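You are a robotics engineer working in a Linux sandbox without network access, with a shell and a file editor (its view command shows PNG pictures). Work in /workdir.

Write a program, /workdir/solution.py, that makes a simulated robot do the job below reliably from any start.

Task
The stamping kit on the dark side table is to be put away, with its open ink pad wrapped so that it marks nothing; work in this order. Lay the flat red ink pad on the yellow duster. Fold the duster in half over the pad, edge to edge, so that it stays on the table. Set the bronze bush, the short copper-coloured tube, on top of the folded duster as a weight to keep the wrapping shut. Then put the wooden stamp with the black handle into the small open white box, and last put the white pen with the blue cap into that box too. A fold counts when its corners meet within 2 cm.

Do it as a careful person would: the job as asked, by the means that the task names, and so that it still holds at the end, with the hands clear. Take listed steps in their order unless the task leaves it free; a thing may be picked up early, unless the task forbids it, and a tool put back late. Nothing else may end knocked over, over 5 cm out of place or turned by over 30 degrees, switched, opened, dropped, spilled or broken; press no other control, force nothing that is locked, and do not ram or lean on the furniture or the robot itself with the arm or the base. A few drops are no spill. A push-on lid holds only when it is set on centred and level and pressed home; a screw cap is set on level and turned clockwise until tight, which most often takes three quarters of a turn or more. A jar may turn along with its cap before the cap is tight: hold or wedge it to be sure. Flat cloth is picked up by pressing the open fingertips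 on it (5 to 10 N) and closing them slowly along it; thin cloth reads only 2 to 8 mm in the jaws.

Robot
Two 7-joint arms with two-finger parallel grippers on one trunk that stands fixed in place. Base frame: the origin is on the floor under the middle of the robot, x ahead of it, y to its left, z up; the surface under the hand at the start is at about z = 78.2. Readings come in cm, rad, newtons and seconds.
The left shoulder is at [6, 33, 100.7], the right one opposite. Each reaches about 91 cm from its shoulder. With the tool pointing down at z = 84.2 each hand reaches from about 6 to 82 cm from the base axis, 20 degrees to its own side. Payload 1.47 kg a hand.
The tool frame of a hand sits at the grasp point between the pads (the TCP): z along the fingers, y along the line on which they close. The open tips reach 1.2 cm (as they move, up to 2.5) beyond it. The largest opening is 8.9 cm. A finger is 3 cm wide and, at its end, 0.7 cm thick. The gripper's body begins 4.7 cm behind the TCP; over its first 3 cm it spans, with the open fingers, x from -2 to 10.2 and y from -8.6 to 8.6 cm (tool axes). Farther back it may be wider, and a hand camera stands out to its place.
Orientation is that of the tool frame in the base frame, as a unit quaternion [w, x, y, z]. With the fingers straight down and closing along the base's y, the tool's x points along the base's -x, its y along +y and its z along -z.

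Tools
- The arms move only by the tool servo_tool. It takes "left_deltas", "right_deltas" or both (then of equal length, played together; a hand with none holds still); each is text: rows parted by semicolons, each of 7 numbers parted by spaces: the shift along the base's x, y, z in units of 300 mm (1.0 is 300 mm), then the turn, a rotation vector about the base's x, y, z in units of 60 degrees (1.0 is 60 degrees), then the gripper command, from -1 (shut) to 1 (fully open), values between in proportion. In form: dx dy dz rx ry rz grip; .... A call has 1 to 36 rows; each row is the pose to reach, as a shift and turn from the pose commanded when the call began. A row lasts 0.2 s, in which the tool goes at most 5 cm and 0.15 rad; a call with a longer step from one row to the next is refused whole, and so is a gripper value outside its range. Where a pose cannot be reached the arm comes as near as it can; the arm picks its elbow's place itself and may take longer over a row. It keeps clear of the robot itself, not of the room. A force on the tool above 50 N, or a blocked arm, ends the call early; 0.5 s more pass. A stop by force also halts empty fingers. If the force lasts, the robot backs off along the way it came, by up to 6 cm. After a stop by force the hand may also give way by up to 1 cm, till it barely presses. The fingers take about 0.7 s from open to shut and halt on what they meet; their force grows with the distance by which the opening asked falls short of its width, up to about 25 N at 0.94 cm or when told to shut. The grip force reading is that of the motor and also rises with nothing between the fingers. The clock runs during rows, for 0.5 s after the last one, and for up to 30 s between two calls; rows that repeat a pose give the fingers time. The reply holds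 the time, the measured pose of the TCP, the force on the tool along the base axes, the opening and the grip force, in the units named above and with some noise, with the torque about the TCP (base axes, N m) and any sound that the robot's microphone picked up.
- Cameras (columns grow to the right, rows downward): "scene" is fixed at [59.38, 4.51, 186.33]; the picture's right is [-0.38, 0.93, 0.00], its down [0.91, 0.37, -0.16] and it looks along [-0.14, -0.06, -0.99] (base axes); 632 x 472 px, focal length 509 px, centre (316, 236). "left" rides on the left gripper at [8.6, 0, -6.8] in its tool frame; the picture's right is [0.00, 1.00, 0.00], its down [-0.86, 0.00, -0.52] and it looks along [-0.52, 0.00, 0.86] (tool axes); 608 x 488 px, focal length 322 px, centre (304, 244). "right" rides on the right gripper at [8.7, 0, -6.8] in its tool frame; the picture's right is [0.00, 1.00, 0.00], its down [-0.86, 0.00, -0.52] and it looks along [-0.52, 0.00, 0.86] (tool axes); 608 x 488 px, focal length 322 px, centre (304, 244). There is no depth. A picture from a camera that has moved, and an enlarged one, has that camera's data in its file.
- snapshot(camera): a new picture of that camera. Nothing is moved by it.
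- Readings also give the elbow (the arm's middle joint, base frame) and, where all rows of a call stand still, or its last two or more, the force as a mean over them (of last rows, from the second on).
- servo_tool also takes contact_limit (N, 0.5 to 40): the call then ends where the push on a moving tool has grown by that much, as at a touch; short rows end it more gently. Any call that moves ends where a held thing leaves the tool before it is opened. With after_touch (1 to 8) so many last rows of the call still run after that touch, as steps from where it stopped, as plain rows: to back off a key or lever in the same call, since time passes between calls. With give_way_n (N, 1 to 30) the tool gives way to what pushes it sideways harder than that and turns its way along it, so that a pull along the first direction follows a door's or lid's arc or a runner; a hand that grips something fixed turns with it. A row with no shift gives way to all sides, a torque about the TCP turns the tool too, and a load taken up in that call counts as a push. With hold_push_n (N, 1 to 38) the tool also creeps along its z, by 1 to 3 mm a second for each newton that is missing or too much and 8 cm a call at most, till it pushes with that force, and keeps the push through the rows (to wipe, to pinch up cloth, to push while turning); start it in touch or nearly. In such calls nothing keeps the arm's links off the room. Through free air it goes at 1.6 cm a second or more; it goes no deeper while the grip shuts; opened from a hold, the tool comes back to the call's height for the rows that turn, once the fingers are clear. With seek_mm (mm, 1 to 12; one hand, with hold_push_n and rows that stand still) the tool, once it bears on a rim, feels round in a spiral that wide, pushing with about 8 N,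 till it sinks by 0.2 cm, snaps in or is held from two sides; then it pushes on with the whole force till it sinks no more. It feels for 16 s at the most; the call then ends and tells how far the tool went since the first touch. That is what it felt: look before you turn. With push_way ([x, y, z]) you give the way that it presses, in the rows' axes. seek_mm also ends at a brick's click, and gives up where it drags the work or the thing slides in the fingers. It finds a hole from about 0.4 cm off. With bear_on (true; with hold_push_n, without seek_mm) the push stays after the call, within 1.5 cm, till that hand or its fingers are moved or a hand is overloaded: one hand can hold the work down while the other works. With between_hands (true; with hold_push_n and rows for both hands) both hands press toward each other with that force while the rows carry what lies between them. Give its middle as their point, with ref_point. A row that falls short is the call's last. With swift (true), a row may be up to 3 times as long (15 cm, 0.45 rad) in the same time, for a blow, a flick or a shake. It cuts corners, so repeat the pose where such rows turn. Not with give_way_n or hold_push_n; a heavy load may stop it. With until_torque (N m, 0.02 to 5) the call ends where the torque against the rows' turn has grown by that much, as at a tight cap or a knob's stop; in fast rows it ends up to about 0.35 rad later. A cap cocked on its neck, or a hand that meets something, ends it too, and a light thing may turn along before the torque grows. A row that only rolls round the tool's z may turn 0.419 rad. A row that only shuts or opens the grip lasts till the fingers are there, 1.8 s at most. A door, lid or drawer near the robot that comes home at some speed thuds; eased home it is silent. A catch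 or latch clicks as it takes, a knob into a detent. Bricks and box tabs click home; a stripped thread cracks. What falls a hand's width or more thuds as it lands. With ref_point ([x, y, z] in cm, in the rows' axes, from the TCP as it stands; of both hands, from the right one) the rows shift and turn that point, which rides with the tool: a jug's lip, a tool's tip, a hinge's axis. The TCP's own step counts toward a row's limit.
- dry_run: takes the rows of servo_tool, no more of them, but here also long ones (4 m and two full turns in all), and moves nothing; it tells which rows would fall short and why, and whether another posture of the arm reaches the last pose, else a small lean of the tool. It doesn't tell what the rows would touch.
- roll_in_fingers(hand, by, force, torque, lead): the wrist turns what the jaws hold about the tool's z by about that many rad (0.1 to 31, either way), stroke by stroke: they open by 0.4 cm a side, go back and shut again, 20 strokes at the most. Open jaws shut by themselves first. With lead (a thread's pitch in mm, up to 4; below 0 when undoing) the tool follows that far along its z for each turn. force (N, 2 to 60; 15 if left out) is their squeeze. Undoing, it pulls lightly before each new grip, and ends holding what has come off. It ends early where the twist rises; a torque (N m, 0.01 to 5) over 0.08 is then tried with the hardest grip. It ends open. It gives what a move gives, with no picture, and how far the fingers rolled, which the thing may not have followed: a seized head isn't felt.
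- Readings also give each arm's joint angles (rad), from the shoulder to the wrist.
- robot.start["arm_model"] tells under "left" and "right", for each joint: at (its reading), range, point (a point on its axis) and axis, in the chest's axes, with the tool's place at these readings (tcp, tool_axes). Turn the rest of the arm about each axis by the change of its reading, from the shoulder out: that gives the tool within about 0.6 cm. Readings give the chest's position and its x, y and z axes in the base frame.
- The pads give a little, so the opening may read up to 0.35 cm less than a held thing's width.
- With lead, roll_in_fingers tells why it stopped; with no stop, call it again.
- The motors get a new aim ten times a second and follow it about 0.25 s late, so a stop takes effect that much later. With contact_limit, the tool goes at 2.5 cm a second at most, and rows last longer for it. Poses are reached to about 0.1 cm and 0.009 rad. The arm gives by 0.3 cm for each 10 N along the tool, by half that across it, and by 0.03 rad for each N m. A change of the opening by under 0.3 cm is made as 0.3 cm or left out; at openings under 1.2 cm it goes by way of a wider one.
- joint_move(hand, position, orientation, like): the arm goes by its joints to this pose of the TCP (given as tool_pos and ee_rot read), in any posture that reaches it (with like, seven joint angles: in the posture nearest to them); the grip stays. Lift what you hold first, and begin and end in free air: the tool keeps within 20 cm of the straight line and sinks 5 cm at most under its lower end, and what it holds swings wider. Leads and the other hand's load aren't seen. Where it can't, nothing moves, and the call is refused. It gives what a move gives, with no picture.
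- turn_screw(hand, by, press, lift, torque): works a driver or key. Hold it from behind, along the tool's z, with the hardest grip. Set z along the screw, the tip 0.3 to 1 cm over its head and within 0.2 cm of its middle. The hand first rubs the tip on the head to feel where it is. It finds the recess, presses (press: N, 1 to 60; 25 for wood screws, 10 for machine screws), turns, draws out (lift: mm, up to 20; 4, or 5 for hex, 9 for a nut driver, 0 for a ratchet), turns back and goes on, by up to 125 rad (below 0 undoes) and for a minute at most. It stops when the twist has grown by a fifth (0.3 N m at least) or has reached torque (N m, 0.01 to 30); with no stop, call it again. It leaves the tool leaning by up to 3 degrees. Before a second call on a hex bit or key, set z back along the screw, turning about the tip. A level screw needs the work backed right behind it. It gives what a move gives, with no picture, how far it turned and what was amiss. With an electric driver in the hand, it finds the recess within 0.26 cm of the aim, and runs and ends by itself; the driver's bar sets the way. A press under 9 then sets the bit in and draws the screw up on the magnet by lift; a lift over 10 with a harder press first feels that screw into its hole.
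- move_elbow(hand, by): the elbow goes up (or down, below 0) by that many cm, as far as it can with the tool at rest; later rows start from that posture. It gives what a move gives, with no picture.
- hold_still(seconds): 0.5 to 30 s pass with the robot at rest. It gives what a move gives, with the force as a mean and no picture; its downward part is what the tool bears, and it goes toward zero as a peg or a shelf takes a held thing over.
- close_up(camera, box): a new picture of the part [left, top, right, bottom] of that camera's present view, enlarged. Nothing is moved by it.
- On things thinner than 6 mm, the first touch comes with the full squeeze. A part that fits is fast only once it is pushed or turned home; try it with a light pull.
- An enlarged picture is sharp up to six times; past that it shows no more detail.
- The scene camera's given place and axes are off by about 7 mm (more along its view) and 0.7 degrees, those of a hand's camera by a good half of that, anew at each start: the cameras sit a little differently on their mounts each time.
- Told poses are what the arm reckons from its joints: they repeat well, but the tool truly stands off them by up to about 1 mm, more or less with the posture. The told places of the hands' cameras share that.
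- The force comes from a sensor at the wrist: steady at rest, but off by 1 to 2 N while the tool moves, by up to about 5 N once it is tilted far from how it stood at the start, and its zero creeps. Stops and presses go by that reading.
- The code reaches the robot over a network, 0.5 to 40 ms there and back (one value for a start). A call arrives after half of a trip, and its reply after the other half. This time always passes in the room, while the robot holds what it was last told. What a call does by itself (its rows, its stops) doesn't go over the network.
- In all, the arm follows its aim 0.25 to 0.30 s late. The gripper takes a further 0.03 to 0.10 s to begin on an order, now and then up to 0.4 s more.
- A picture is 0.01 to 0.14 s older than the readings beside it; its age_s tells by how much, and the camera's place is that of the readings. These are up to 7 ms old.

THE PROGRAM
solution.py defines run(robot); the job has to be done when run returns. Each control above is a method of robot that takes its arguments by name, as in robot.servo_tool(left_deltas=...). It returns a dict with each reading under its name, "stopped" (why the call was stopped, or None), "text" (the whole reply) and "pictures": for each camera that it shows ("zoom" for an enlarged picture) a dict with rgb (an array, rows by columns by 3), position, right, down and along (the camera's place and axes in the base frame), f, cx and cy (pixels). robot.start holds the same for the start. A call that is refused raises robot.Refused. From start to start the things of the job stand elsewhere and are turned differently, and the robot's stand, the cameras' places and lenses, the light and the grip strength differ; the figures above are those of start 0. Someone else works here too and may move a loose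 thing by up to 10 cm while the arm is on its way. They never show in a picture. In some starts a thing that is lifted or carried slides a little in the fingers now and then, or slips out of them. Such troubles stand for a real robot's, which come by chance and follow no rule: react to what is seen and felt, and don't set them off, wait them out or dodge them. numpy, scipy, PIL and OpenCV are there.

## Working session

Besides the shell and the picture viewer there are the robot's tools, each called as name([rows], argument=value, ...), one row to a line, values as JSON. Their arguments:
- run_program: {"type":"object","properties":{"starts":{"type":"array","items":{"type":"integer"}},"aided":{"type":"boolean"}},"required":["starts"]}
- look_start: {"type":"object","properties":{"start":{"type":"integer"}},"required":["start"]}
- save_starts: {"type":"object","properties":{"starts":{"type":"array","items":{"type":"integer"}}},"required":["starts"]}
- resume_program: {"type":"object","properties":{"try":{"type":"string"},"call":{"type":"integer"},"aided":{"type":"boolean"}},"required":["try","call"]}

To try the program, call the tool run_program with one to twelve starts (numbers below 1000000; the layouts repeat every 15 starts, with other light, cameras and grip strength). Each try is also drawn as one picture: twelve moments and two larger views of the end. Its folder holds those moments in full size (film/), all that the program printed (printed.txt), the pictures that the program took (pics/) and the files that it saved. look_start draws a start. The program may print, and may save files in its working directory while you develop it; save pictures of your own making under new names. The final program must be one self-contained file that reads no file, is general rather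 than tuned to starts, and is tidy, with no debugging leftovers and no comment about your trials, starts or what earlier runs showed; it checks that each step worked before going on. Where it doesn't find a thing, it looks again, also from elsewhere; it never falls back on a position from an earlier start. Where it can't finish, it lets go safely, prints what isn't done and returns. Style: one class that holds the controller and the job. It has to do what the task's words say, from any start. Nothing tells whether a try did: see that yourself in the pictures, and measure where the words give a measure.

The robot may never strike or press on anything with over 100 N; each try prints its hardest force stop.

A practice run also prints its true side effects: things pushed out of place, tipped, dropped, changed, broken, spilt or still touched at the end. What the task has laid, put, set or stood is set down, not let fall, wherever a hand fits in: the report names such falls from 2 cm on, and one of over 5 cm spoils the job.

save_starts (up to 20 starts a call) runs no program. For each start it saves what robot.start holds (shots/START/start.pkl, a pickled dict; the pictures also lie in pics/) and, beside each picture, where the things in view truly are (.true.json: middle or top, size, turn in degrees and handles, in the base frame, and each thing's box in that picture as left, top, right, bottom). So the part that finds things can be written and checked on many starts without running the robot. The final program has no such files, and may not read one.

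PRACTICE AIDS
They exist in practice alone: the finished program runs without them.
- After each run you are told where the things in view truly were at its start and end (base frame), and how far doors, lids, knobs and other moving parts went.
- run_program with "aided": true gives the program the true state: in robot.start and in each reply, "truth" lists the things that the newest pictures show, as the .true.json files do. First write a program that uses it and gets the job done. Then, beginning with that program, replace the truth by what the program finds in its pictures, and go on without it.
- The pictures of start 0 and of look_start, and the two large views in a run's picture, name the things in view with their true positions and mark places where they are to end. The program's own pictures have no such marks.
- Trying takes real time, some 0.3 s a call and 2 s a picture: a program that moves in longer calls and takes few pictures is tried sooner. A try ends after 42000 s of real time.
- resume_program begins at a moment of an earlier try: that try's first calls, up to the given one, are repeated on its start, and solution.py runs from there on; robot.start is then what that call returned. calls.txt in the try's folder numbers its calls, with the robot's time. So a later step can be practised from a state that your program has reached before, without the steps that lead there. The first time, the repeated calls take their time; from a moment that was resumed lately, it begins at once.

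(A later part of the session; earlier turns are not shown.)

```bash
cd /workdir && cat src/e_plan.py
```

```text
    # ------------------------------------------------------------------------------ planning

    @staticmethod
    def hand_blocks(opening):
        """Blocks (ranges of x, y and z in the tool frame) round the jaws, then round the rest."""
        tips, inner, knuckles = tip_length(opening), opening / 2, 6.4 + opening / 4
        jaws = [[(-half, half), (-inner - thick, inner + thick), (-7, tips - up)]
                for half, thick, up in FINGER_SHAPE]
        return np.array(jaws + [[(-2, 2), (-knuckles, knuckles), (-10, -4.35)],
                                [(0, 10.2), (-1.8, 1.8), (-14, -4.7)],
                                [(-2.6, 2.6), (-5.5, 5.5), (-15, -7.1)],
                                [(-4, 4), (-3.5, 3.5), (-28, -7.1)]])

    @staticmethod
    def corners(blocks):
        return blocks[:, [0, 1, 2], list(product((0, 1), repeat=3))]

    def body_of(self, name):
        return out_of(self.places[name], self.points_of(name))

    def skyline(self, names):
        """These things' highest points and a few below, which a hand from above can't pass."""
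        points = np.vstack([self.body_of(name) for name in names])
        points = points[np.argsort(-points[:, 2])]
        tops = points[np.unique(np.round(points[:, :2] / 0.4), axis=0, return_index=True)[1]]
        columns = np.vstack([tops - [0, 0, depth] for depth in (0, 3, 6)])
        return columns[columns[:, 2] > self.top]

    def others(self, name):
        return [other for other in self.places if other != name]

    @staticmethod
    def clearance(frame, blocks, points):
        """The least distance from the blocks in a frame to the points, if it is under 3."""
        local = into(frame, points)
        near = np.all((local > blocks[..., 0].min(0) - 3) & (local < blocks[..., 1].max(0) + 3), 1)
        local = local[near, None]
        outside = np.maximum(np.maximum(blocks[..., 0] - local, local - blocks[..., 1]), 0)
        return np.sqrt((outside ** 2).sum(2).min(initial=9))

    @staticmethod
    def gap(points, others):
        """The least level distance between two sets of points."""
        return cKDTree(others[:, :2]).query(points[:, :2])[0].min(initial=np.inf)

    def strain(self, hand, pose):
        """How awkward a pose is for the arm; infinite if it is out of reach."""
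        wrist = self.frame_of(pose) @ shift(z=-WRIST_BEHIND)
        shoulder = into(wrist, SHOULDER[hand])
        span = np.hypot(shoulder[2], np.linalg.norm(shoulder[:2]) - WRIST_ASIDE)
        out = heading(pose[:3] - SHOULDER[hand])
        roll_left = np.pi - abs(SIDE[hand] * (pose[3] - out) - np.pi)
        spare = min(span - WRIST_RANGE[0], WRIST_RANGE[1] - span, 10 * (roll_left - ROLL_MARGIN))
        if spare < (0 if self.load else 0.5):       # a plan leaves room for small corrections
            return np.inf
        leaning = 8 * np.linalg.norm(pose[4:]) - 4 * pose[4:] @ [np.cos(out), np.sin(out)]
        from_counter = self.table_half[1] + into(self.table, wrist[:3, 3])[1]
        failures = sum(np.linalg.norm((pose - failed) * [1, 1, 0, 8, 8, 8]) < 1
                       for failed in self.shunned)
        return (leaning + max(0, 0.7 - roll_left) + 0.6 * max(0, FOREARM_ROOM - from_counter)
                + 3 * failures)

    def wall_room(self, pose, blocks):
        """How far the hand is from the wall behind the table and the counter on its right."""
        x, y, z = into(self.table, out_of(self.frame_of(pose), self.corners(blocks))).T
        return min(self.table_half[0] - np.max(x + WALL_FITTINGS * (z > 12)),
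                   self.table_half[1] + y.min())

    def cost(self, hand, pose, opening, obstacles, rise, bound=np.inf):
        """How bad it is to come down on a pose from that far above; infinite if it can't be."""
        strain = max(self.strain(hand, pose), self.strain(hand, raised(pose, rise)))
        if strain >= bound:
            return np.inf
        frame, blocks = self.frame_of(pose), self.hand_blocks(opening)
        walls = min(self.wall_room(pose, blocks), self.wall_room(raised(pose, rise), blocks))
        things = self.clearance(frame, blocks, obstacles)
        lowest = out_of(frame, self.corners(blocks))[..., 2].min()
        if min(walls, things) < 0.15 or lowest < self.top:
            return np.inf
        return strain + 0.8 / things + max(0, 1 - walls / 3)

    def approaches(self, name, hold, hand):
        """The hand's attitudes, as turns from fingers down, in which its jaws close on a hold."""
        place = self.places[name]
        spindle = place[:3, 0 if name == "pen" else 2]
        upright = abs(spindle[2]) > 0.7
        if hold.axis is not None:
            closing, count = place[:3, hold.axis], 2 * (abs(place[2, hold.axis]) < 0.5)
        elif upright:
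            closing, count = place[:3, 1], 12
        else:
            closing, count = np.cross([0, 0, 1], spindle), 2
        out = heading(place[:3, 3] - SHOULDER[hand])
        for yaw in heading(closing) + np.pi / 2 + np.linspace(0, 2 * np.pi, count, endpoint=False):
            for lean in (0, -0.15, 0.15, -0.3, 0.3, -0.5, 0.5, -0.8, 0.8):
                yield turn(z=yaw) @ turn(y=lean)
            if upright and name == "stamp":     # a knob can be taken from any side
                for lean in (0.15, 0.3):
                    yield turn(lean * np.sin(out), -lean * np.cos(out)) @ turn(z=yaw)

    def grasps(self, name, hand):
        """The (penalty, hold, tool frame) of each way to grip a thing where it lies."""
        heights = self.body_of(name)[:, 2]
        for hold in THINGS[name].holds:
            point = out_of(self.places[name], hold.point)
            if heights.max() > point[2] + JAW_DEPTH:
                continue
            for attitude in self.approaches(name, hold, hand):
                frame = (shift(*point) @ attitude @ FINGERS_DOWN
                         @ shift(z=hold.depth - tip_length(hold.width)))
                tips = out_of(frame, self.corners(self.hand_blocks(hold.width))[0])
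                lift = max(0, heights.min() + 0.17 - tips[:, 2].min())
                penalty = 0.4 * abs(hold.point[0]) + 14 * (1 - attitude[2, 2])
                yield penalty, hold, shift(z=lift) @ frame

    def best_target(self, load, targets, bound=np.inf):
        """The cost and the hand's pose for the best of the (penalty, frame) targets of a load."""
        obstacles, best = self.skyline(self.others(load.name)), (bound, None)
        for penalty, target in sorted(targets, key=lambda option: option[0]):
            if penalty >= best[0]:
                break
            pose = self.pose_of(load.hand, target @ np.linalg.inv(load.grip))
            rise = CARRY_GAP + BOX_HEIGHT * self.in_box(target[:3, 3])
            cost = penalty + self.cost(load.hand, pose, load.hold.width + LET_GO, obstacles, rise,
                                       best[0] - penalty)
            if cost < best[0]:
                best = cost, pose
        return best

    def plan_grasp(self, name, targets, worst_grip=FIRM_GRIP):
        """The load that a thing best becomes on its way to one of the targets; or None."""
        obstacles, options = self.skyline(self.others(name)), []
        for hand in HANDS:
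            for penalty, hold, frame in self.grasps(name, hand):
                pose = self.pose_of(hand, frame)
                crossing = max(0, -SIDE[hand] * pose[1]) / 20
                cost = self.cost(hand, pose, hold.width + TAKE_HOLD, obstacles, HOVER - 2)
                load = SimpleNamespace(name=name, hand=hand, hold=hold, origin=pose,
                                       grip=np.linalg.inv(frame) @ self.places[name])
                if penalty <= worst_grip:
                    options.append((penalty + crossing + cost, load))
        least, best = np.inf, None
        for cost, load in sorted(options, key=lambda option: option[0]):
            if cost >= least:
                break
            more, pose = self.best_target(load, targets, least - cost)
            if pose is not None:
                least, best = cost + more, load
        return best

    def safest_route(self, end):
        """The load's route, bent so that a slip would most likely leave it on the bare table."""
        hand = self.load.hand
        things = np.vstack([self.skyline(self.others(self.load.name)), self.duster.points])
        things = cKDTree(things[:, :2])

        def risk(route):
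            poses = self.in_steps(route, 2.0)
            return np.sum(1 + 3 * (things.query(poses[:, :2])[0] < 6)
                          + 6 * ~self.on_table(poses[:, :3], 5)
                          + 50 * np.isinf([self.strain(hand, pose) for pose in poses]))

        start, first, last, end = straight = self.route(self.pose(hand), end)
        bends = [self.off_the_walls((first + last) / 2 + [x, y, 0, 0, 0, 0])
                 for x, y in product(range(-21, 22, 7), repeat=2)]
        return min([straight] + [[start, first, bend, last, end] for bend in bends], key=risk)

    def skimming(self, poses):
        """The poses at the least heights at which the load and its hand pass over all things."""
        cloth = self.duster.points[::9] + [0, 0, WRAPPED_HEIGHT * self.doubled()]
        obstacles = np.vstack([self.skyline(self.others(self.load.name)), cloth])
        blocks, poses = self.hand_blocks(self.load.hold.width), np.array(poses)
        for pose in poses:
            body = out_of(self.frame_of(pose) @ self.load.grip, self.points_of(self.load.name))
            below = cKDTree(body[:, :2]).query(obstacles[:, :2])[0] < 2.5
            pose[2] += obstacles[below, 2].max(initial=self.top) + CARRY_GAP - body[:, 2].min()
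            while self.clearance(self.frame_of(pose), blocks, obstacles) < 1.5:
                pose[2] += 0.5
        poses[:, 2] = maximum_filter1d(poses[:, 2], 3)
        return poses

    def free_spots(self, name, keep_off, toward):
        """Targets on the bare table, clear of some points, the better the nearer to a place."""
        place = self.places[name]
        resting = shift(-place[0, 3], -place[1, 3], -self.body_of(name)[:, 2].min()) @ place
        shape = self.points_of(name)[::3]
        trees = [(cKDTree(points[:, :2]), room) for points, room in (
            (self.skyline(self.others(name)), 3.5), (self.skyline(["box"]), 8.0),
            (self.paper, 1.5), (keep_off, 5.0))]
        spots = out_of(self.table, self.grid([0, 0, 0], self.table_half - 8, 3.0).reshape(-1, 3))
        targets = []
        for spot, yaw in product(spots, np.arange(-3, 5) * np.pi / 4):
            target = shift(*spot) @ turn(z=yaw) @ resting
            points = out_of(target, shape)
            if self.on_table(points, 3).all() and all(
                    tree.query(points[:, :2])[0].min() > room for tree, room in trees):
                targets.append((0.15 * np.linalg.norm(spot - toward) + 0.3 * abs(yaw), target))
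        return targets

    def pad_targets(self):
        """On the duster's near half, with room at the fold for the cloth to rise over it."""
        middle = self.duster.frame @ shift(-PAD_FROM_MIDDLE, 0, CLOTH)
        return [(0, middle @ turn(z=yaw)) for yaw in (np.pi / 2, -np.pi / 2)]

    def bush_targets(self):
        middle = self.duster.frame @ shift(0.3, 0, WRAPPED_HEIGHT)
        return [(0, middle @ turn(z=yaw)) for yaw in np.arange(12) * np.pi / 6]

    def stamp_targets(self):
        """In the box's corners, standing or lying as it does now, and best out of the pen's way."""
        rest = turn(z=-heading(self.places["stamp"][:3, 0])) @ self.places["stamp"]
        points = out_of(rest, self.points_of("stamp"))
        half = np.ptp(points, axis=0)[:2] / 2
        rest = shift(*-half) @ shift(*-points.min(0)) @ rest
        pen, later, targets = self.plan_grasp("pen", self.pen_targets()), copy(self), []
        for yaw, margin, *corner in product((0, np.pi / 2), (0.8, 1.6), (1, -1), (1, -1)):
            x, y = corner * (BOX_INSIDE - margin - (half[::-1] if yaw else half))
            spot = self.places["box"] @ shift(x, y, BOX_FLOOR) @ turn(z=yaw)
            later.places = {**self.places, "stamp": spot @ rest}
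            hindrance = later.best_target(pen, later.pen_targets(), 11)[0] if pen else 0
            targets += [(hindrance + 3 * (margin + drop), spot @ shift(z=drop) @ turn(z=way) @ rest)
                        for drop, way in product((0, 0.7, 1.4), (0, np.pi))]
        return targets

    def pen_targets(self):
        """Lines across the box's floor past the stamp, with an end raised if the hand needs it."""
        stamp, targets = self.skyline(["stamp"]), []
        shape = np.array([[(-PEN_HALF, PEN_HALF), (-0.5, 0.5), (0, 10)]])
        axis = shift(z=THINGS["pen"].level)
        attitudes = [turn(z=way) @ axis @ turn(x=roll) @ np.linalg.inv(axis)
                     for roll, way in product((0, 0.15, -0.15, 0.3, -0.3), (0, np.pi))]
        for yaw, y in product((0, 0.35, -0.35, 0.5, -0.5, 0.62, -0.62), np.arange(-4.2, 4.3, 0.7)):
            line = shift(0, y, BOX_FLOOR) @ turn(z=yaw)
            walls = np.min(BOX_INSIDE - np.abs(out_of(line, self.corners(shape))[..., :2]))
            for rise, slope in product((1.3, 1.8, 2.6, 3.4), (0, 1, -1)):
                target = (self.places["box"] @ shift(z=rise - 0.1) @ line
                          @ turn(y=np.arcsin(slope * rise / PEN_HALF)))
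                room = walls > 0.45 and min(walls, self.clearance(target, shape, stamp))
                if room > 0.45:
                    penalty = rise + 8 * (rise > 2) + (not slope) + 1.5 / room ** 2
                    targets += [(penalty, target @ attitude) for attitude in attitudes]
        return targets

    def along_fold(self, distance):
        """The change of a pose that takes it toward the duster's far edge."""
        return np.r_[distance * self.duster.frame[:3, 0], 0, 0, 0]

    def fold_way(self, hand, far, near):
        """A hand's poses from its pinch at a far corner, over the pad, to the near corner."""
        away, left = self.duster.frame[:3, :2].T
        inward = -SIDE[hand] * PINCH_INSET * left + [0, 0, tip_length(0)]
        start = far - self.bite * away + inward + [0, 0, CLOTH]
        end = near + (self.bite - HEM) * away + inward + [0, 0, LANDING_HEIGHT]
        rise = np.array([0, 0, ARC * np.linalg.norm(end - start)])
        attitude = turn(z=heading(away) - np.pi / 2) @ FINGERS_DOWN
        spots = [start + (end - start) * (1 - np.cos(angle)) / 2 + rise * np.sin(angle)
                 for angle in np.linspace(0, np.pi, 25)]
        return np.array([self.pose_of(hand, shift(*spot) @ attitude) for spot in spots])

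    def fold_sweep(self, by):
        """The (pose, blocks) of the hands in a fold of the shifted duster; None if out of reach."""
        sweep = []
        for hand, corners in zip(HANDS, self.duster.corners):
            way = self.fold_way(hand, *corners + by)
            pinch = way[0] + self.along_fold(PINCH_OPENING / 2)
            release = way[-1] - self.along_fold(RELEASE_OPENING / 2)
            if self.strain(hand, raised(pinch, 2)) == np.inf:
                return None
            sweep += [(pinch, self.hand_blocks(PINCH_OPENING)),
                      (release, self.hand_blocks(RELEASE_OPENING))]
            sweep += [(pose, self.hand_blocks(0.5)) for pose in way[::3]]
        return sweep

    def plan_site(self):
        """Where the duster can be folded with the least ado: its shift, and what is in the way."""
        tops = {name: self.skyline([name]) for name in self.places}
        away = self.duster.frame[:3, 0]
        shifts = [self.duster.frame[:3, :2] @ step
                  for step in product(np.arange(-18, 4, 1.5), np.arange(-9, 10, 1.5))]
        best, least = None, np.inf
        for by in sorted(shifts, key=np.linalg.norm):
            length = np.linalg.norm(by)
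            if length >= least:
                break
            spare = 1.2 if length else 0.05 if self.pad_laid() else 0.4
            sweep = self.fold_sweep(by + spare * away) and self.fold_sweep(by)
            if not sweep or min(self.wall_room(*stage) for stage in sweep) < spare - 0.5:
                continue
            cloth = np.vstack([self.duster.points + part * by for part in (0.3, 0.65, 1)])
            in_way = [name for name, points in tops.items() if (length or name != "pad") and min(
                self.gap(points, cloth),
                *(self.clearance(self.frame_of(pose), blocks, points) for pose, blocks in sweep)
            ) < spare]
            hemmed_in = length and (self.gap(cloth, self.paper) < 0.6
                                    or not self.on_table(cloth, 2).all())
            ado = length + 6 * len(in_way)
            if "box" not in in_way and not hemmed_in and ado < least:
                best, least = SimpleNamespace(shift=by, in_way=in_way, cloth=cloth), ado
        if best is None:
            raise RuntimeError("there is no room to fold the duster")
        return best
```

```bash
cd /workdir && cat src/f_job.py
```

```text
    # ------------------------------------------------------------------------ handling things

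    def holds_load(self, tolerance):
        return abs(self.opening(self.load.hand) - self.load.hold.width) < tolerance

    def pick_up(self, load):
        """Grips a thing, after making sure twice that it is still where it was seen."""
        name, hand, width = load.name, load.hand, load.hold.width
        self.travel({hand: self.hover(load.origin)}, width + TAKE_HOLD)
        self.confirm_place(self.look(hand), name, 1.5)
        pose = load.origin = self.pose_of(hand, self.places[name] @ np.linalg.inv(load.grip))
        self.descend({hand: [self.hover(pose), raised(pose, 4)]})
        self.feel(hand, pose)
        self.confirm_pose(hand, pose)
        self.confirm_place(self.look(hand), name, 1.0)
        self.play({hand: [pose] * 4}, np.linspace(width + 0.6, max(0, width - 1.5), 4))
        grip = np.linalg.inv(self.tool(hand)) @ self.places[name]
        load.grip = shift(y=-out_of(grip, load.hold.point)[1]) @ grip     # the jaws centre it
        self.load = load
        if not self.holds_load(0.35):
            self.load = None
            raise RuntimeError(f"the fingers missed the {name}")

    def confirm_place(self, view, name, tolerance):
        expected = self.places[name]
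        if (not self.find(view, name)
                or self.displacement(name, expected, self.places[name]) > tolerance):
            raise RuntimeError(f"the {name} is no longer where it was")

    def carry(self, pose):
        """Takes the load to just above a pose, keeping it low."""
        route = self.safest_route(pose)
        last_leg = self.in_steps(route[-2:], 2.0)
        way = self.skimming([route[0], *self.in_steps(route[:-1], 2.0), *last_leg])
        self.follow({self.load.hand: way}, len(last_leg), CAREFUL)

    def without_load(self, view):
        parts = [points for points, _ in THINGS[self.load.name].parts]
        self.hide(view, self.tool(self.load.hand) @ self.load.grip, parts)
        return view

    def look_around_load(self):
        """Updates the other things' places, and gives the names of those that were seen."""
        view = self.without_load(self.look_at_table())
        return [name for name in self.in_sight()
                if name != self.load.name and self.find(view, name)]

    def look_over_target(self):
        """Makes sure that the load is still held, and that the box is still under it."""
        if not self.holds_load(0.7):
            raise RuntimeError(f"the {self.load.name} has slipped")
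        over_box = self.in_box((self.tool(self.load.hand) @ self.load.grip)[:3, 3])
        seen = self.look_around_load()
        if over_box and not (self.find(self.without_load(self.look(self.load.hand)), "box")
                             or "box" in seen):
            raise RuntimeError("the box is no longer where it was")

    def aim(self, targets):
        """The hand's pose for the best of the targets, as the load is held now."""
        _, pose = self.best_target(self.load, targets)
        if pose is None:
            raise RuntimeError(f"the {self.load.name} can't be put down as it is held")
        return pose

    def put_down(self, targets):
        """Carries the load over the best target, looks at both again, and sets it down."""
        hand, name = self.load.hand, self.load.name
        self.look_around_load()
        self.carry(self.aim(targets()))
        for _ in range(3):
            self.look_over_target()
            before, held = self.pose(hand), self.tool(hand) @ self.load.grip
            pose = self.aim([(penalty + 0.5 * self.displacement(name, held, target), target)
                             for penalty, target in targets()])
            self.carry(pose)
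            if np.linalg.norm((pose - before)[:2]) < 2.5:
                break
        self.feel(hand, raised(pose, -0.25))
        held = self.tool(hand) @ self.load.grip
        if self.pose(hand)[2] > pose[2] + 1.6 and not (name == "pen" and self.boxed(name, held)):
            self.shunned.append(pose)
            raise RuntimeError(f"the {name} met something on its way down")
        self.places[name] = self.settled(name, held, self.floor_under(name, held))
        self.let_go()

    def let_go(self):
        hand, self.load = self.load.hand, None
        self.set_jaws(hand, min(WIDE_OPEN, self.opening(hand) + LET_GO))
        self.move({hand: [raised(self.pose(hand), 3), self.hover(self.pose(hand))]}, CAREFUL)

    def transfer(self, name, targets):
        """Puts a thing on one of its targets, or on the way there if no firm grip will do."""
        options = targets()
        load = self.plan_grasp(name, options)
        if load is None and options:
            halfway = (self.places[name][:3, 3] + options[0][1][:3, 3]) / 2
            options = self.free_spots(name, self.duster.points, halfway)
            load, targets = self.plan_grasp(name, options, np.inf), lambda: options
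        if load is None:
            raise RuntimeError(f"no hand can get at the {name}")
        self.pick_up(load)
        self.put_down(targets)

    def free_hands(self):
        """After a mishap: puts back what is still held, and lifts the opened hands clear."""
        if self.load and self.opening(self.load.hand) > self.asked_opening[self.load.hand] + 0.4:
            hand, origin = self.load.hand, self.load.origin
            try:
                self.carry(origin)
            except RuntimeError:
                origin = raised(self.pose(hand), origin[2] - self.pose(hand)[2])
            self.load = None
            self.feel(hand, origin)
        self.load = None
        for hand in HANDS:
            if self.pose(hand)[2] < self.top + HOVER - 1:
                self.set_jaws(hand, min(WIDE_OPEN, self.opening(hand) + LET_GO))
                self.move({hand: [self.hover(self.pose(hand))]}, CAREFUL)

    # -------------------------------------------------------------------- handling the duster

    def slide_duster(self, by):
        """Draws the duster along with two fingertips on its leading part."""
        spot = self.duster.frame[:3, 3] + unit(by) * (self.duster.depths.mean() / 2 - 2.5)
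        obstacles, options = self.skyline(self.places), []
        for hand, yaw in product(HANDS, heading(by) + np.array([0, 0.4, -0.4, np.pi])):
            frame = shift(*spot) @ turn(z=yaw) @ FINGERS_DOWN @ shift(z=-tip_length(7) - CLOTH)
            start = self.pose_of(hand, frame)
            options.append((sum(self.cost(hand, pose, 7, obstacles, HOVER - 2)
                                for pose in (start, start + np.r_[by, 0, 0, 0])), hand, start))
        cost, hand, start = min(options, key=lambda option: option[0])
        if cost == np.inf:
            raise RuntimeError("no hand can draw the duster nearer")
        self.travel({hand: self.hover(start)}, 7)
        self.descend({hand: [raised(start, 3.5)]})
        self.feel(hand, raised(start, -0.5))
        self.confirm_pose(hand, start)
        start = self.pose(hand)
        self.move({hand: [start] * 3 + [start + np.r_[by, 0, 0, 0]]}, 0.6, hold_push_n=4)
        self.move({hand: [raised(self.pose(hand), 3)]}, 1.0)

    def pinch_corners(self, pinches):
        """Presses the inner fingers on the cloth, and scoops its edge up with the outer ones."""
        outward = self.along_fold(PINCH_OPENING / 2)
        self.descend({hand: [self.hover(pose + outward), raised(pose + outward, 2)]
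                      for hand, pose in pinches.items()})
        for hand, pose in pinches.items():
            self.feel(hand, raised(pose + outward, -0.6))
            self.confirm_pose(hand, pose + outward)
        shut = np.r_[0, 0, np.linspace(0, 1, 7), 1, 1]
        self.play({hand: self.pose(hand) - np.outer(shut, outward) for hand in pinches},
                  PINCH_OPENING * (1 - shut), hold_push_n=6)

    def holds_cloth(self):
        return all(self.opening(hand) > 0.08 for hand in HANDS)

    def release_cloth(self, side):
        """Opens both hands toward one side only, away from the pad, and lifts them."""
        outward = self.along_fold(side * RELEASE_OPENING / 2)
        parts = np.array([0.6, 1, 1, 1])
        self.play({hand: self.pose(hand) + np.outer(parts, outward) for hand in HANDS},
                  RELEASE_OPENING * parts)
        self.move({hand: [raised(self.pose(hand), 4)] for hand in HANDS}, 1.0)

    def corners_seen(self, end, expected):
        """The duster's corners at one end, corrected by what the hands see of them."""
        corners = {}
        for hand, place in zip(HANDS, expected):
            view = self.look(hand)
            points, _ = self.patch_of(view, "yellow", 0.12)
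            corner = self.corner_of(points, self.duster.frame, end, hand) if len(points) else np.inf
            if np.linalg.norm(corner - place) < 1.5:
                corners[hand] = corner
        if not corners:
            raise RuntimeError("the duster is no longer where it was")
        self.confirm_place(view, "pad", 2)
        return [corners.get(hand, place) for hand, place in zip(HANDS, expected)]

    def fold_ways(self, far, near):
        return dict(zip(HANDS, map(self.fold_way, HANDS, far, near)))

    def fold_duster(self):
        """Takes both far corners over the pad and lays them on the near ones."""
        if self.duster.depths.min() < 0.85 * self.duster.widths.max():
            raise RuntimeError("the duster lies neither flat nor folded in half")
        far, near = self.duster.corners.swapaxes(0, 1)
        self.travel({hand: self.hover(way[5]) for hand, way in self.fold_ways(far, near).items()},
                    PINCH_OPENING)
        far = self.corners_seen(FAR, far)
        ways = self.fold_ways(far, near)
        self.pinch_corners({hand: way[0] for hand, way in ways.items()})
        if not self.holds_cloth():
            self.release_cloth(FAR)
            self.bite = min(self.bite + 0.25, PINCH_OPENING - 0.2)
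            raise RuntimeError("the fingers missed the duster's edge")
        try:
            self.play({hand: way[1:13] for hand, way in ways.items()})
            ways = self.fold_ways(far, self.corners_seen(NEAR, near))
            if not self.holds_cloth():
                raise RuntimeError("the duster slipped out of the fingers")
            self.play({hand: way[13:] for hand, way in ways.items()})
        except RuntimeError:
            row = np.linalg.norm(ways["left"] - self.pose("left"), axis=1).argmin()
            self.play({hand: way[row::-1] for hand, way in ways.items()})
            self.release_cloth(FAR)
            raise
        self.release_cloth(NEAR)

    # ------------------------------------------------------------------------------- the job

    def doubled(self):
        return self.duster.depths.max() < 0.6 * self.duster.widths.max()

    def pad_laid(self):
        pad = np.linalg.inv(self.duster.frame) @ self.places["pad"]
        return (abs(pad[0, 3] + PAD_FROM_MIDDLE) < 0.6 and abs(pad[1, 3]) < 1.5
                and abs(pad[0, 0]) < 0.1)

    def weighted(self):
        return np.linalg.norm((self.places["bush"] - self.duster.frame)[:2, 3]) < 2

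    def wrapped(self):
        half = self.duster.widths.mean() / 2
        return (not self.ink_shows and self.duster.depths.max() < half + 0.5
                and np.ptp(self.duster.widths) < 2.5)

    def goals_left(self):
        reached = [self.pad_laid() if not self.doubled() else True, self.wrapped(),
                   self.doubled() and self.weighted(),
                   *(self.boxed(name, self.places[name]) for name in FOR_THE_BOX)]
        return [goal for goal, done in zip(GOALS, reached) if not done]

    def next_step(self):
        """The title and the action of what is to be done now."""
        if not self.doubled():
            site = self.plan_site()
            if site.in_way:
                name = site.in_way[0]
                spots = partial(self.free_spots, name, site.cloth, self.places[name][:3, 3])
                return f"move the {name} aside", partial(self.transfer, name, spots)
            if site.shift.any():
                return "draw the duster clear", partial(self.slide_duster, site.shift)
        actions = (partial(self.transfer, "pad", self.pad_targets), self.fold_duster,
                   partial(self.transfer, "bush", self.bush_targets),
                   partial(self.transfer, "stamp", self.stamp_targets),
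                   partial(self.transfer, "pen", self.pen_targets))
        return self.undone[0], actions[GOALS.index(self.undone[0])]

    def run(self):
        """Looks, does the first thing that is still to be done, and looks again."""
        tries = Counter()
        while max(tries.values(), default=0) <= MOST_TRIES:
            title = "see what is to be done"
            try:
                self.free_hands()
                if self.duster is None:
                    self.get_bearings()
                self.survey()
                self.undone = self.goals_left()
                if not self.undone:
                    print("The job is done.")
                    return
                title, action = self.next_step()
                if tries[title] < MOST_TRIES:
                    action()
            except (RuntimeError, self.robot.Refused) as mishap:
                print(f"Trying to {title}: {mishap}")
            tries[title] += 1
        with suppress(RuntimeError, self.robot.Refused):
            self.free_hands()
        print("Not done:", "; ".join(self.undone))


def run(robot):
    StampKitJob(robot).run()
```

```bash
cd /workdir && cat src/c_see.py
```

```text
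    # ------------------------------------------------------------------------------- cameras

    def view_of(self, camera, picture):
        """A picture with its camera's place, corrected for how the camera sits on its mount."""
        mount = self.mounts[camera]
        axes = np.array([picture["right"], picture["down"], picture["along"]], float).T
        return SimpleNamespace(
            camera=camera, picture=picture, rgb=picture["rgb"], focal=picture["f"],
            centre=np.array([picture["cx"], picture["cy"]]) - 0.5,
            eye=np.array(picture["position"]) + axes @ mount[:3],
            axes=axes @ turn(*mount[3:])[:3, :3])

    @staticmethod
    def pixels(view, points):
        rays = (points - view.eye) @ view.axes
        return view.centre + view.focal * rays[..., :2] / np.maximum(rays[..., 2:], 0.3)

    @staticmethod
    def seen_at(view, points, height):
        """Where the lines of sight to points cross a height."""
        rays = points - view.eye
        return view.eye + rays * (height - view.eye[2]) / rays[..., 2:]

    def on_top(self, view, pixels):
        """The points of the table's top that pixels show."""
        rays = np.c_[(pixels - view.centre) / view.focal, np.ones(len(pixels))] @ view.axes.T
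        return self.seen_at(view, view.eye + rays, self.top)

    @staticmethod
    def grid(middle, half, step):
        """Points on a level plane round a middle; rows go along x and columns along y."""
        rows, columns = (np.arange(-n, n + 1) * step
                         for n in np.ceil(np.broadcast_to(half, 2) / step))
        x, y = np.meshgrid(rows, columns, indexing="ij")
        return middle + np.dstack([x, y, np.zeros_like(x)])

    def sample(self, view, image, grid, step):
        """The image as it would look from straight above, were all of it in the grid's plane."""
        blur = max(0.3, 0.4 * step * view.focal / (view.eye[2] - grid[0, 0, 2]))
        image = cv2.GaussianBlur(image.astype(np.float32), (0, 0), blur)
        return cv2.remap(image, self.pixels(view, grid).astype(np.float32), None, cv2.INTER_LINEAR)

    def hide(self, view, frame, parts):
        """Marks the pixels that convex parts in a frame cover as not clear."""
        for points in parts:
            outline = self.pixels(view, out_of(frame, points)).astype(np.int32)
            cv2.fillConvexPoly(view.clear, cv2.convexHull(outline), 0)

    def prepare(self, view):
        """Adds to a view which pixels the hands leave clear, and how bright the table is."""
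        view.clear = np.ones(view.rgb.shape[:2], np.uint8)
        for hand in HANDS:
            blocks = self.corners(self.hand_blocks(self.opening(hand)))
            if view.camera == "scene":
                self.hide(view, self.tool(hand), blocks)
            elif view.camera == hand:
                finger = blocks[:len(FINGER_SHAPE)].clip([-np.inf, self.opening(hand) / 2, -np.inf])
                self.hide(view, self.tool(hand), [*finger, *finger * [1, -1, 1]])
        red, green, _ = view.rgb[::4, ::4].reshape(-1, 3).T + 4.0
        brown = (green < 0.82 * red) & (green > 0.6 * red) & (red < 140)
        view.brightness = np.median(red[brown]) if brown.any() else np.median(red)
        return view

    def look(self, camera):
        return self.prepare(
            self.view_of(camera, self.robot.snapshot(camera=camera)["pictures"][camera]))

    def look_closely(self, points):
        """The part of the scene camera's view that holds these points, enlarged."""
        scene = self.view_of("scene", self.robot.start["pictures"]["scene"])
        size = np.array(scene.rgb.shape[1::-1])
        pixels = np.clip(self.pixels(scene, points), 0, size)
        extent = size * np.clip(np.max((np.ptp(pixels, axis=0) + 16) / size), 0.17, 1)
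        low = np.clip((pixels.min(0) + pixels.max(0) - extent) / 2, 0, size - extent)
        reply = self.robot.close_up(camera="scene", box=[int(v) for v in (*low, *(low + extent))])
        return self.prepare(self.view_of("scene", reply["pictures"]["zoom"]))

    # --------------------------------------------------------------------------- calibration

    def speckle_pairs(self, views, search):
        """For each two views, the pixels at which both show the same speckles of the table."""
        step, patch = 0.2, 10
        grid = self.grid([52, -5, self.top], [38, 50], step)
        square = np.ones((2 * patch + 1,) * 2, np.uint8)
        speckles, bare = [], []
        for view in views:
            image = self.sample(view, np.log(view.rgb[..., 0] + 20.0), grid, step)
            ground = cv2.medianBlur((image * 40).astype(np.uint8), 11).astype(np.float32) / 40
            darkest, lightest = cv2.erode(ground, square), cv2.dilate(ground, square)
            speckles.append(np.clip(image - ground, -0.2, 0.8))
            bare.append((lightest - darkest < 0.45) & (darkest > 2) & (ground < np.log(170)))
        pairs, reach = [], patch + int(search / step)
        for a, b in combinations(range(len(views)), 2):
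            both = np.pad((bare[a] & bare[b])[reach:-reach, reach:-reach], reach)
            spots = cv2.goodFeaturesToTrack(speckles[a], 40, 0.05, 12, mask=both.astype(np.uint8))
            found = []
            for j, i in [] if spots is None else spots.reshape(-1, 2).astype(int):
                match = cv2.matchTemplate(
                    speckles[b][i - reach:i + reach + 1, j - reach:j + reach + 1],
                    speckles[a][i - patch:i + patch + 1, j - patch:j + patch + 1],
                    cv2.TM_CCOEFF_NORMED)
                match = cv2.resize(match, None, fx=5, fy=5, interpolation=cv2.INTER_LANCZOS4)
                if match.max() > 0.7:
                    off = np.array(np.unravel_index(match.argmax(), match.shape)) - len(match) // 2
                    found.append([grid[i, j], grid[i, j] + [*(off * step / 5), 0]])
            if len(found) > 3:
                here, there = np.swapaxes(found, 0, 1)
                pairs.append((a, b, self.pixels(views[a], here), self.pixels(views[b], there)))
        return pairs

    def calibrate(self, shots, search, felt_top=None):
        """Fits the cameras' mounts and the table's height so that all shots agree."""
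        def views_with(values):
            self.top = values[0] if felt_top is None else felt_top
            self.mounts = dict(zip(CAMERAS, values[1:].reshape(3, 6)))
            return [self.view_of(*shot) for shot in shots]

        def misfit(values):
            views = views_with(values)
            gaps = [self.on_top(views[a], here) - self.on_top(views[b], there)
                    for a, b, here, there in pairs]
            return np.concatenate([gap[:, :2].ravel() / 0.1 for gap in gaps]
                                  + [(values - expected) / spread])

        expected = np.r_[self.top, np.zeros(18)]
        spread = np.r_[2.0, np.tile([0.3] * 3 + [0.006] * 3, 3)]
        guess = np.concatenate([[self.top], *self.mounts.values()])
        pairs = self.speckle_pairs(views_with(guess), search)
        views_with(least_squares(misfit, guess, loss="soft_l1", x_scale=spread).x)

    def measure_table(self, view):
        """Fits a rectangle to the dark brown top, and gives a bare spot in easy reach."""
        step = 0.5
        grid = self.grid([55, 0, self.top], [50, 75], step)
        colour = cv2.medianBlur(self.sample(view, view.rgb, grid, step).astype(np.uint8), 5) + 4.0
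        red, green, blue = np.moveaxis(colour, 2, 0)
        brown = ((green < 0.83 * red) & (green > 0.55 * red) & (red < 1.5 * view.brightness)
                 & (blue / green > green / red - 0.03))
        brown = cv2.morphologyEx(brown.astype(np.uint8), cv2.MORPH_OPEN, np.ones((5, 5), np.uint8))
        points = grid[self.largest(cv2.dilate(brown, np.ones((5, 5), np.uint8))) & (brown > 0)]
        if len(points) * step ** 2 < 1000:
            raise RuntimeError("the table is not in view")
        fits = [(turn(z=yaw), np.percentile(into(turn(z=yaw), points), [1, 99], axis=0))
                for yaw in np.radians(np.arange(-30, 30, 0.5))]
        axes, (low, high) = min(fits, key=lambda fit: np.prod(np.ptp(fit[1], axis=0)[:2]))
        self.table = axes @ shift(*(low + high) / 2)
        self.table_half = (high - low)[:2] / 2 + step
        room = cv2.distanceTransform(brown, cv2.DIST_L2, 3)
        handy = self.on_table(grid, 5) & (np.linalg.norm(grid[..., :2] - [42, 0], axis=2) < 19)
        return grid[handy][room[handy].argmax()]

    def on_table(self, points, margin=0.0):
        return np.all(np.abs(into(self.table, points)[..., :2]) < self.table_half - margin, -1)

    # ------------------------------------------------------------------------ finding things

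    @staticmethod
    def largest(mask):
        count, labels, stats, _ = cv2.connectedComponentsWithStats(mask.astype(np.uint8))
        return labels == (1 + np.argmax(stats[1:, cv2.CC_STAT_AREA]) if count > 1 else -1)

    @staticmethod
    def coloured(colour, rgb, brightness):
        """Which pixels have the colour of the duster, the ink or the paper."""
        red, green, blue = np.moveaxis(rgb + 4.0, 2, 0)
        deep, pale = (blue < 0.6 * green) & (green > 0.71 * red), green - blue > 42 + red - green
        return {
            "yellow": (deep | pale) & (red > 1.1 * brightness),
            "red": (green < 0.52 * red) & (blue > 0.76 * green),
            "white": (red > 1.4 * brightness) & (blue > 0.7 * green) & (green > 0.8 * red),
        }[colour]

    @staticmethod
    def edges(image):
        """The edges' directions, as the cosine and sine of twice their angle; 0 where even."""
        image = cv2.GaussianBlur(image, (0, 0), 0.7)
        down, across = (np.atleast_3d(cv2.Sobel(image, -1, *order)) for order in ((0, 1), (1, 0)))
        field = np.dstack([(down ** 2 - across ** 2).sum(2), (2 * down * across).sum(2)])
        return field / (np.linalg.norm(field, axis=2, keepdims=True) + 0.25)

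    @staticmethod
    def points_of(name):
        return np.vstack([points for points, _ in THINGS[name].parts])

    def template(self, view, parts, frame, anchor, step, size):
        """Which part of a thing, counted from 1, would show in each cell of a grid."""
        labels = np.zeros((2 * size + 1,) * 2, np.uint8)
        back_to_front = 1 if into(frame, view.eye)[2] > 2 else -1
        for label, (points, _) in list(enumerate(parts, 1))[::back_to_front]:
            flat = self.seen_at(view, out_of(frame, points), anchor[2])
            outline = np.round(16 * ((flat - anchor)[:, 1::-1] / step + size)).astype(np.int32)
            cv2.fillConvexPoly(labels, cv2.convexHull(outline), label, shift=4)
        return labels

    @staticmethod
    def weighed(image, weights):
        """The image's weighted mean under each placing of the weights."""
        weights = weights / max(np.linalg.norm(np.atleast_3d(weights), axis=2).sum(), 1)
        return cv2.matchTemplate(np.float32(image), np.float32(weights), cv2.TM_CCORR)

    def contrast(self, seen, inside, weights, least):
        """How clearly an area stands out from the band round it, from -1 to 1, at each placing."""
        image = seen.colour @ np.float32(weights)
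        band = cv2.dilate(np.uint8(inside), None, iterations=round(0.6 / seen.step)) - inside
        shown, sums, squares = np.array([[self.weighed(seen.clear * image ** power, area)
                                          for area in (inside, band)] for power in range(3)])
        means, mean_squares = [sums, squares] / np.maximum(shown, 0.01)
        rise = (means[0] - means[1]) * (shown.min(0) > 0.2)
        variance = np.abs(mean_squares - means ** 2).sum(0)
        return np.clip(5 * (rise - least), -1, rise / np.sqrt(rise ** 2 + 2 * variance + 0.01))

    def agreement(self, seen, parts, labels):
        """How well a template fits at each placing, half by its edges and half by its contrasts."""
        outline = self.edges(np.float32(labels))
        shown = self.weighed(seen.clear, np.linalg.norm(outline, axis=2))
        contrasts = [self.contrast(seen, labels == label, *look)
                     for label, (_, look) in enumerate(parts, 1)
                     if look and np.sum(labels == label) * seen.step ** 2 > 2]
        fit = self.weighed(seen.edges, outline) + shown * np.mean(contrasts or [0], axis=0)
        return fit / np.maximum(2 * shown, 1.2)

    def features(self, view, grid, step, inside_box):
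        """The colours and edges that a view shows on a grid, and which cells are in clear sight."""
        colour = np.log((self.sample(view, view.rgb, grid, step) + 15) / 80)
        clear = cv2.erode(self.sample(view, view.clear, grid, step), None, iterations=2)
        if inside_box:
            clear *= self.in_box(self.seen_at(view, grid, self.top + BOX_HEIGHT))
        return SimpleNamespace(colour=colour, clear=clear, step=step,
                               edges=self.edges(colour) * clear[..., None])

    def match(self, view, name, frame, span, step, turns, count=1):
        """The best (score, frame) pairs among level shifts and turns of a thing's frame."""
        parts, anchor = THINGS[name].parts, out_of(frame, [0, 0, THINGS[name].level])
        if self.shows_only_knob(name, frame):
            parts, anchor = parts[-1:], out_of(frame, KNOB.mean(0))
        offsets = out_of(frame, np.vstack([points for points, _ in parts])) - anchor
        sight = anchor - view.eye
        radius = (np.linalg.norm(offsets[:, :2], axis=1).max() + 1
                  + np.abs(offsets[:, 2]).max() * min(1.0, np.linalg.norm(sight[:2] / sight[2])))
        size = int(radius / step) + 1
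        grid = self.grid(anchor, np.add(span, size * step), step)
        seen = self.features(view, grid, step, self.boxed(name, frame))
        frames = [turn(z=angle) @ shift(*-anchor) @ frame for angle in turns]
        templates = (self.template(view, parts, shift(*anchor) @ turned, anchor, step, size)
                     for turned in frames)
        scores = np.array([self.agreement(seen, parts, labels) for labels in templates])
        spots, found = grid[size:-size, size:-size], []
        best = np.where(self.could_lie_at(name, frame, spots), scores.max(0), -1)
        for _ in range(count):
            i, j = np.unravel_index(best.argmax(), best.shape)
            found.append((best[i, j], shift(*spots[i, j]) @ frames[scores[:, i, j].argmax()]))
            best[np.linalg.norm(spots - spots[i, j], axis=2) < 2] = -1
        return found

    def could_lie_at(self, name, frame, spots):
        """To which spots a thing could be shifted from a frame, and still rest on the same."""
        over_box = self.in_box(spots) & (name != "box")
        possible = self.on_table(spots) & (over_box == self.on_box(name, frame))
        if name == "stamp":     # the bush's hole would pass for its knob
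            possible &= np.linalg.norm(spots - self.places["bush"][:3, 3], axis=2) > 4
        return possible

    def shows_only_knob(self, name, frame):
        """Where the stamp stands in the box, its wood fades into the shade."""
        return name == "stamp" and frame[2, 2] > 0.7 and self.boxed(name, frame)

    def turn_step(self, name):
        return 0.8 / np.linalg.norm(self.points_of(name)[:, :2], axis=1).max()

    def refine(self, view, name, frame):
        """The (score, frame) of a thing that lies near a frame."""
        looks_round = name == "bush" or self.shows_only_knob(name, frame)
        for span, step, spread in ((1.6, 0.2, 1.0), (0.4, 0.08, 0.33)):
            turns = [0] if looks_round else np.linspace(-spread, spread, 5) * self.turn_step(name)
            score, frame = self.match(view, name, frame, span, step, turns)[0]
        return score, frame

    def search(self, view, name, middle, span):
        """The (score, frame) of a thing anywhere round a middle, or in the box or on its rim."""
        thing, found = THINGS[name], []
        areas = [(middle, span, 0)]
        if name in FOR_THE_BOX:
            areas += [(self.places["box"][:3, 3], 13, height) for height in (BOX_FLOOR, BOX_HEIGHT)]
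        for (middle, span, height), attitude in product(areas, (np.eye(4), *thing.falls)):
            fallen = attitude[2, 2] < 1
            turns = np.arange(0, 2 * np.pi if fallen else thing.period + 0.01, self.turn_step(name))
            frame = self.settled(name, shift(*middle) @ attitude, height)
            for _, rough in self.match(view, name, frame, span, 0.3, turns, 1 if height else 3):
                rough = self.settled(name, rough, height or self.floor_under(name, rough))
                _, rough = self.match(view, name, rough, 2.5, 0.3, turns)[0]
                score, exact = self.refine(view, name, rough)
                found.append((score - 0.03 * fallen, exact))
        return max(found, key=lambda fit: fit[0])

    def in_box(self, points):
        """Which of the points lie over the box's floor."""
        if "box" not in self.places:
            return np.zeros(np.shape(points)[:-1], bool)
        return np.all(np.abs(into(self.places["box"], points)[..., :2]) < BOX_INSIDE, -1)

    def foot_height(self, name, frame):
        return out_of(frame, self.points_of(name))[:, 2].min() - self.top

    def on_box(self, name, frame):
        """Whether a thing rests on the box's floor or rim."""
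        middle = out_of(frame, self.points_of(name).mean(0))
        return bool(name != "box" and self.in_box(middle) and self.foot_height(name, frame) > 0.2)

    def boxed(self, name, frame):
        return self.on_box(name, frame) and self.foot_height(name, frame) < 0.65 * BOX_HEIGHT

    def floor_under(self, name, frame):
        """How far above the table a thing would rest at a frame."""
        if name == "box":
            return 0.0
        if self.in_box(frame[:3, 3]):
            return BOX_FLOOR
        along, across, _ = np.abs(into(self.duster.frame, frame[:3, 3]))
        if along > self.duster.depths.mean() / 2 or across > self.duster.widths.mean() / 2:
            return 0.0
        return WRAPPED_HEIGHT if self.doubled() and across < 5 else CLOTH

    def settled(self, name, frame, height):
        """A thing's frame, lowered or raised till its foot is that far above the table."""
        return shift(z=height - self.foot_height(name, frame)) @ frame
```

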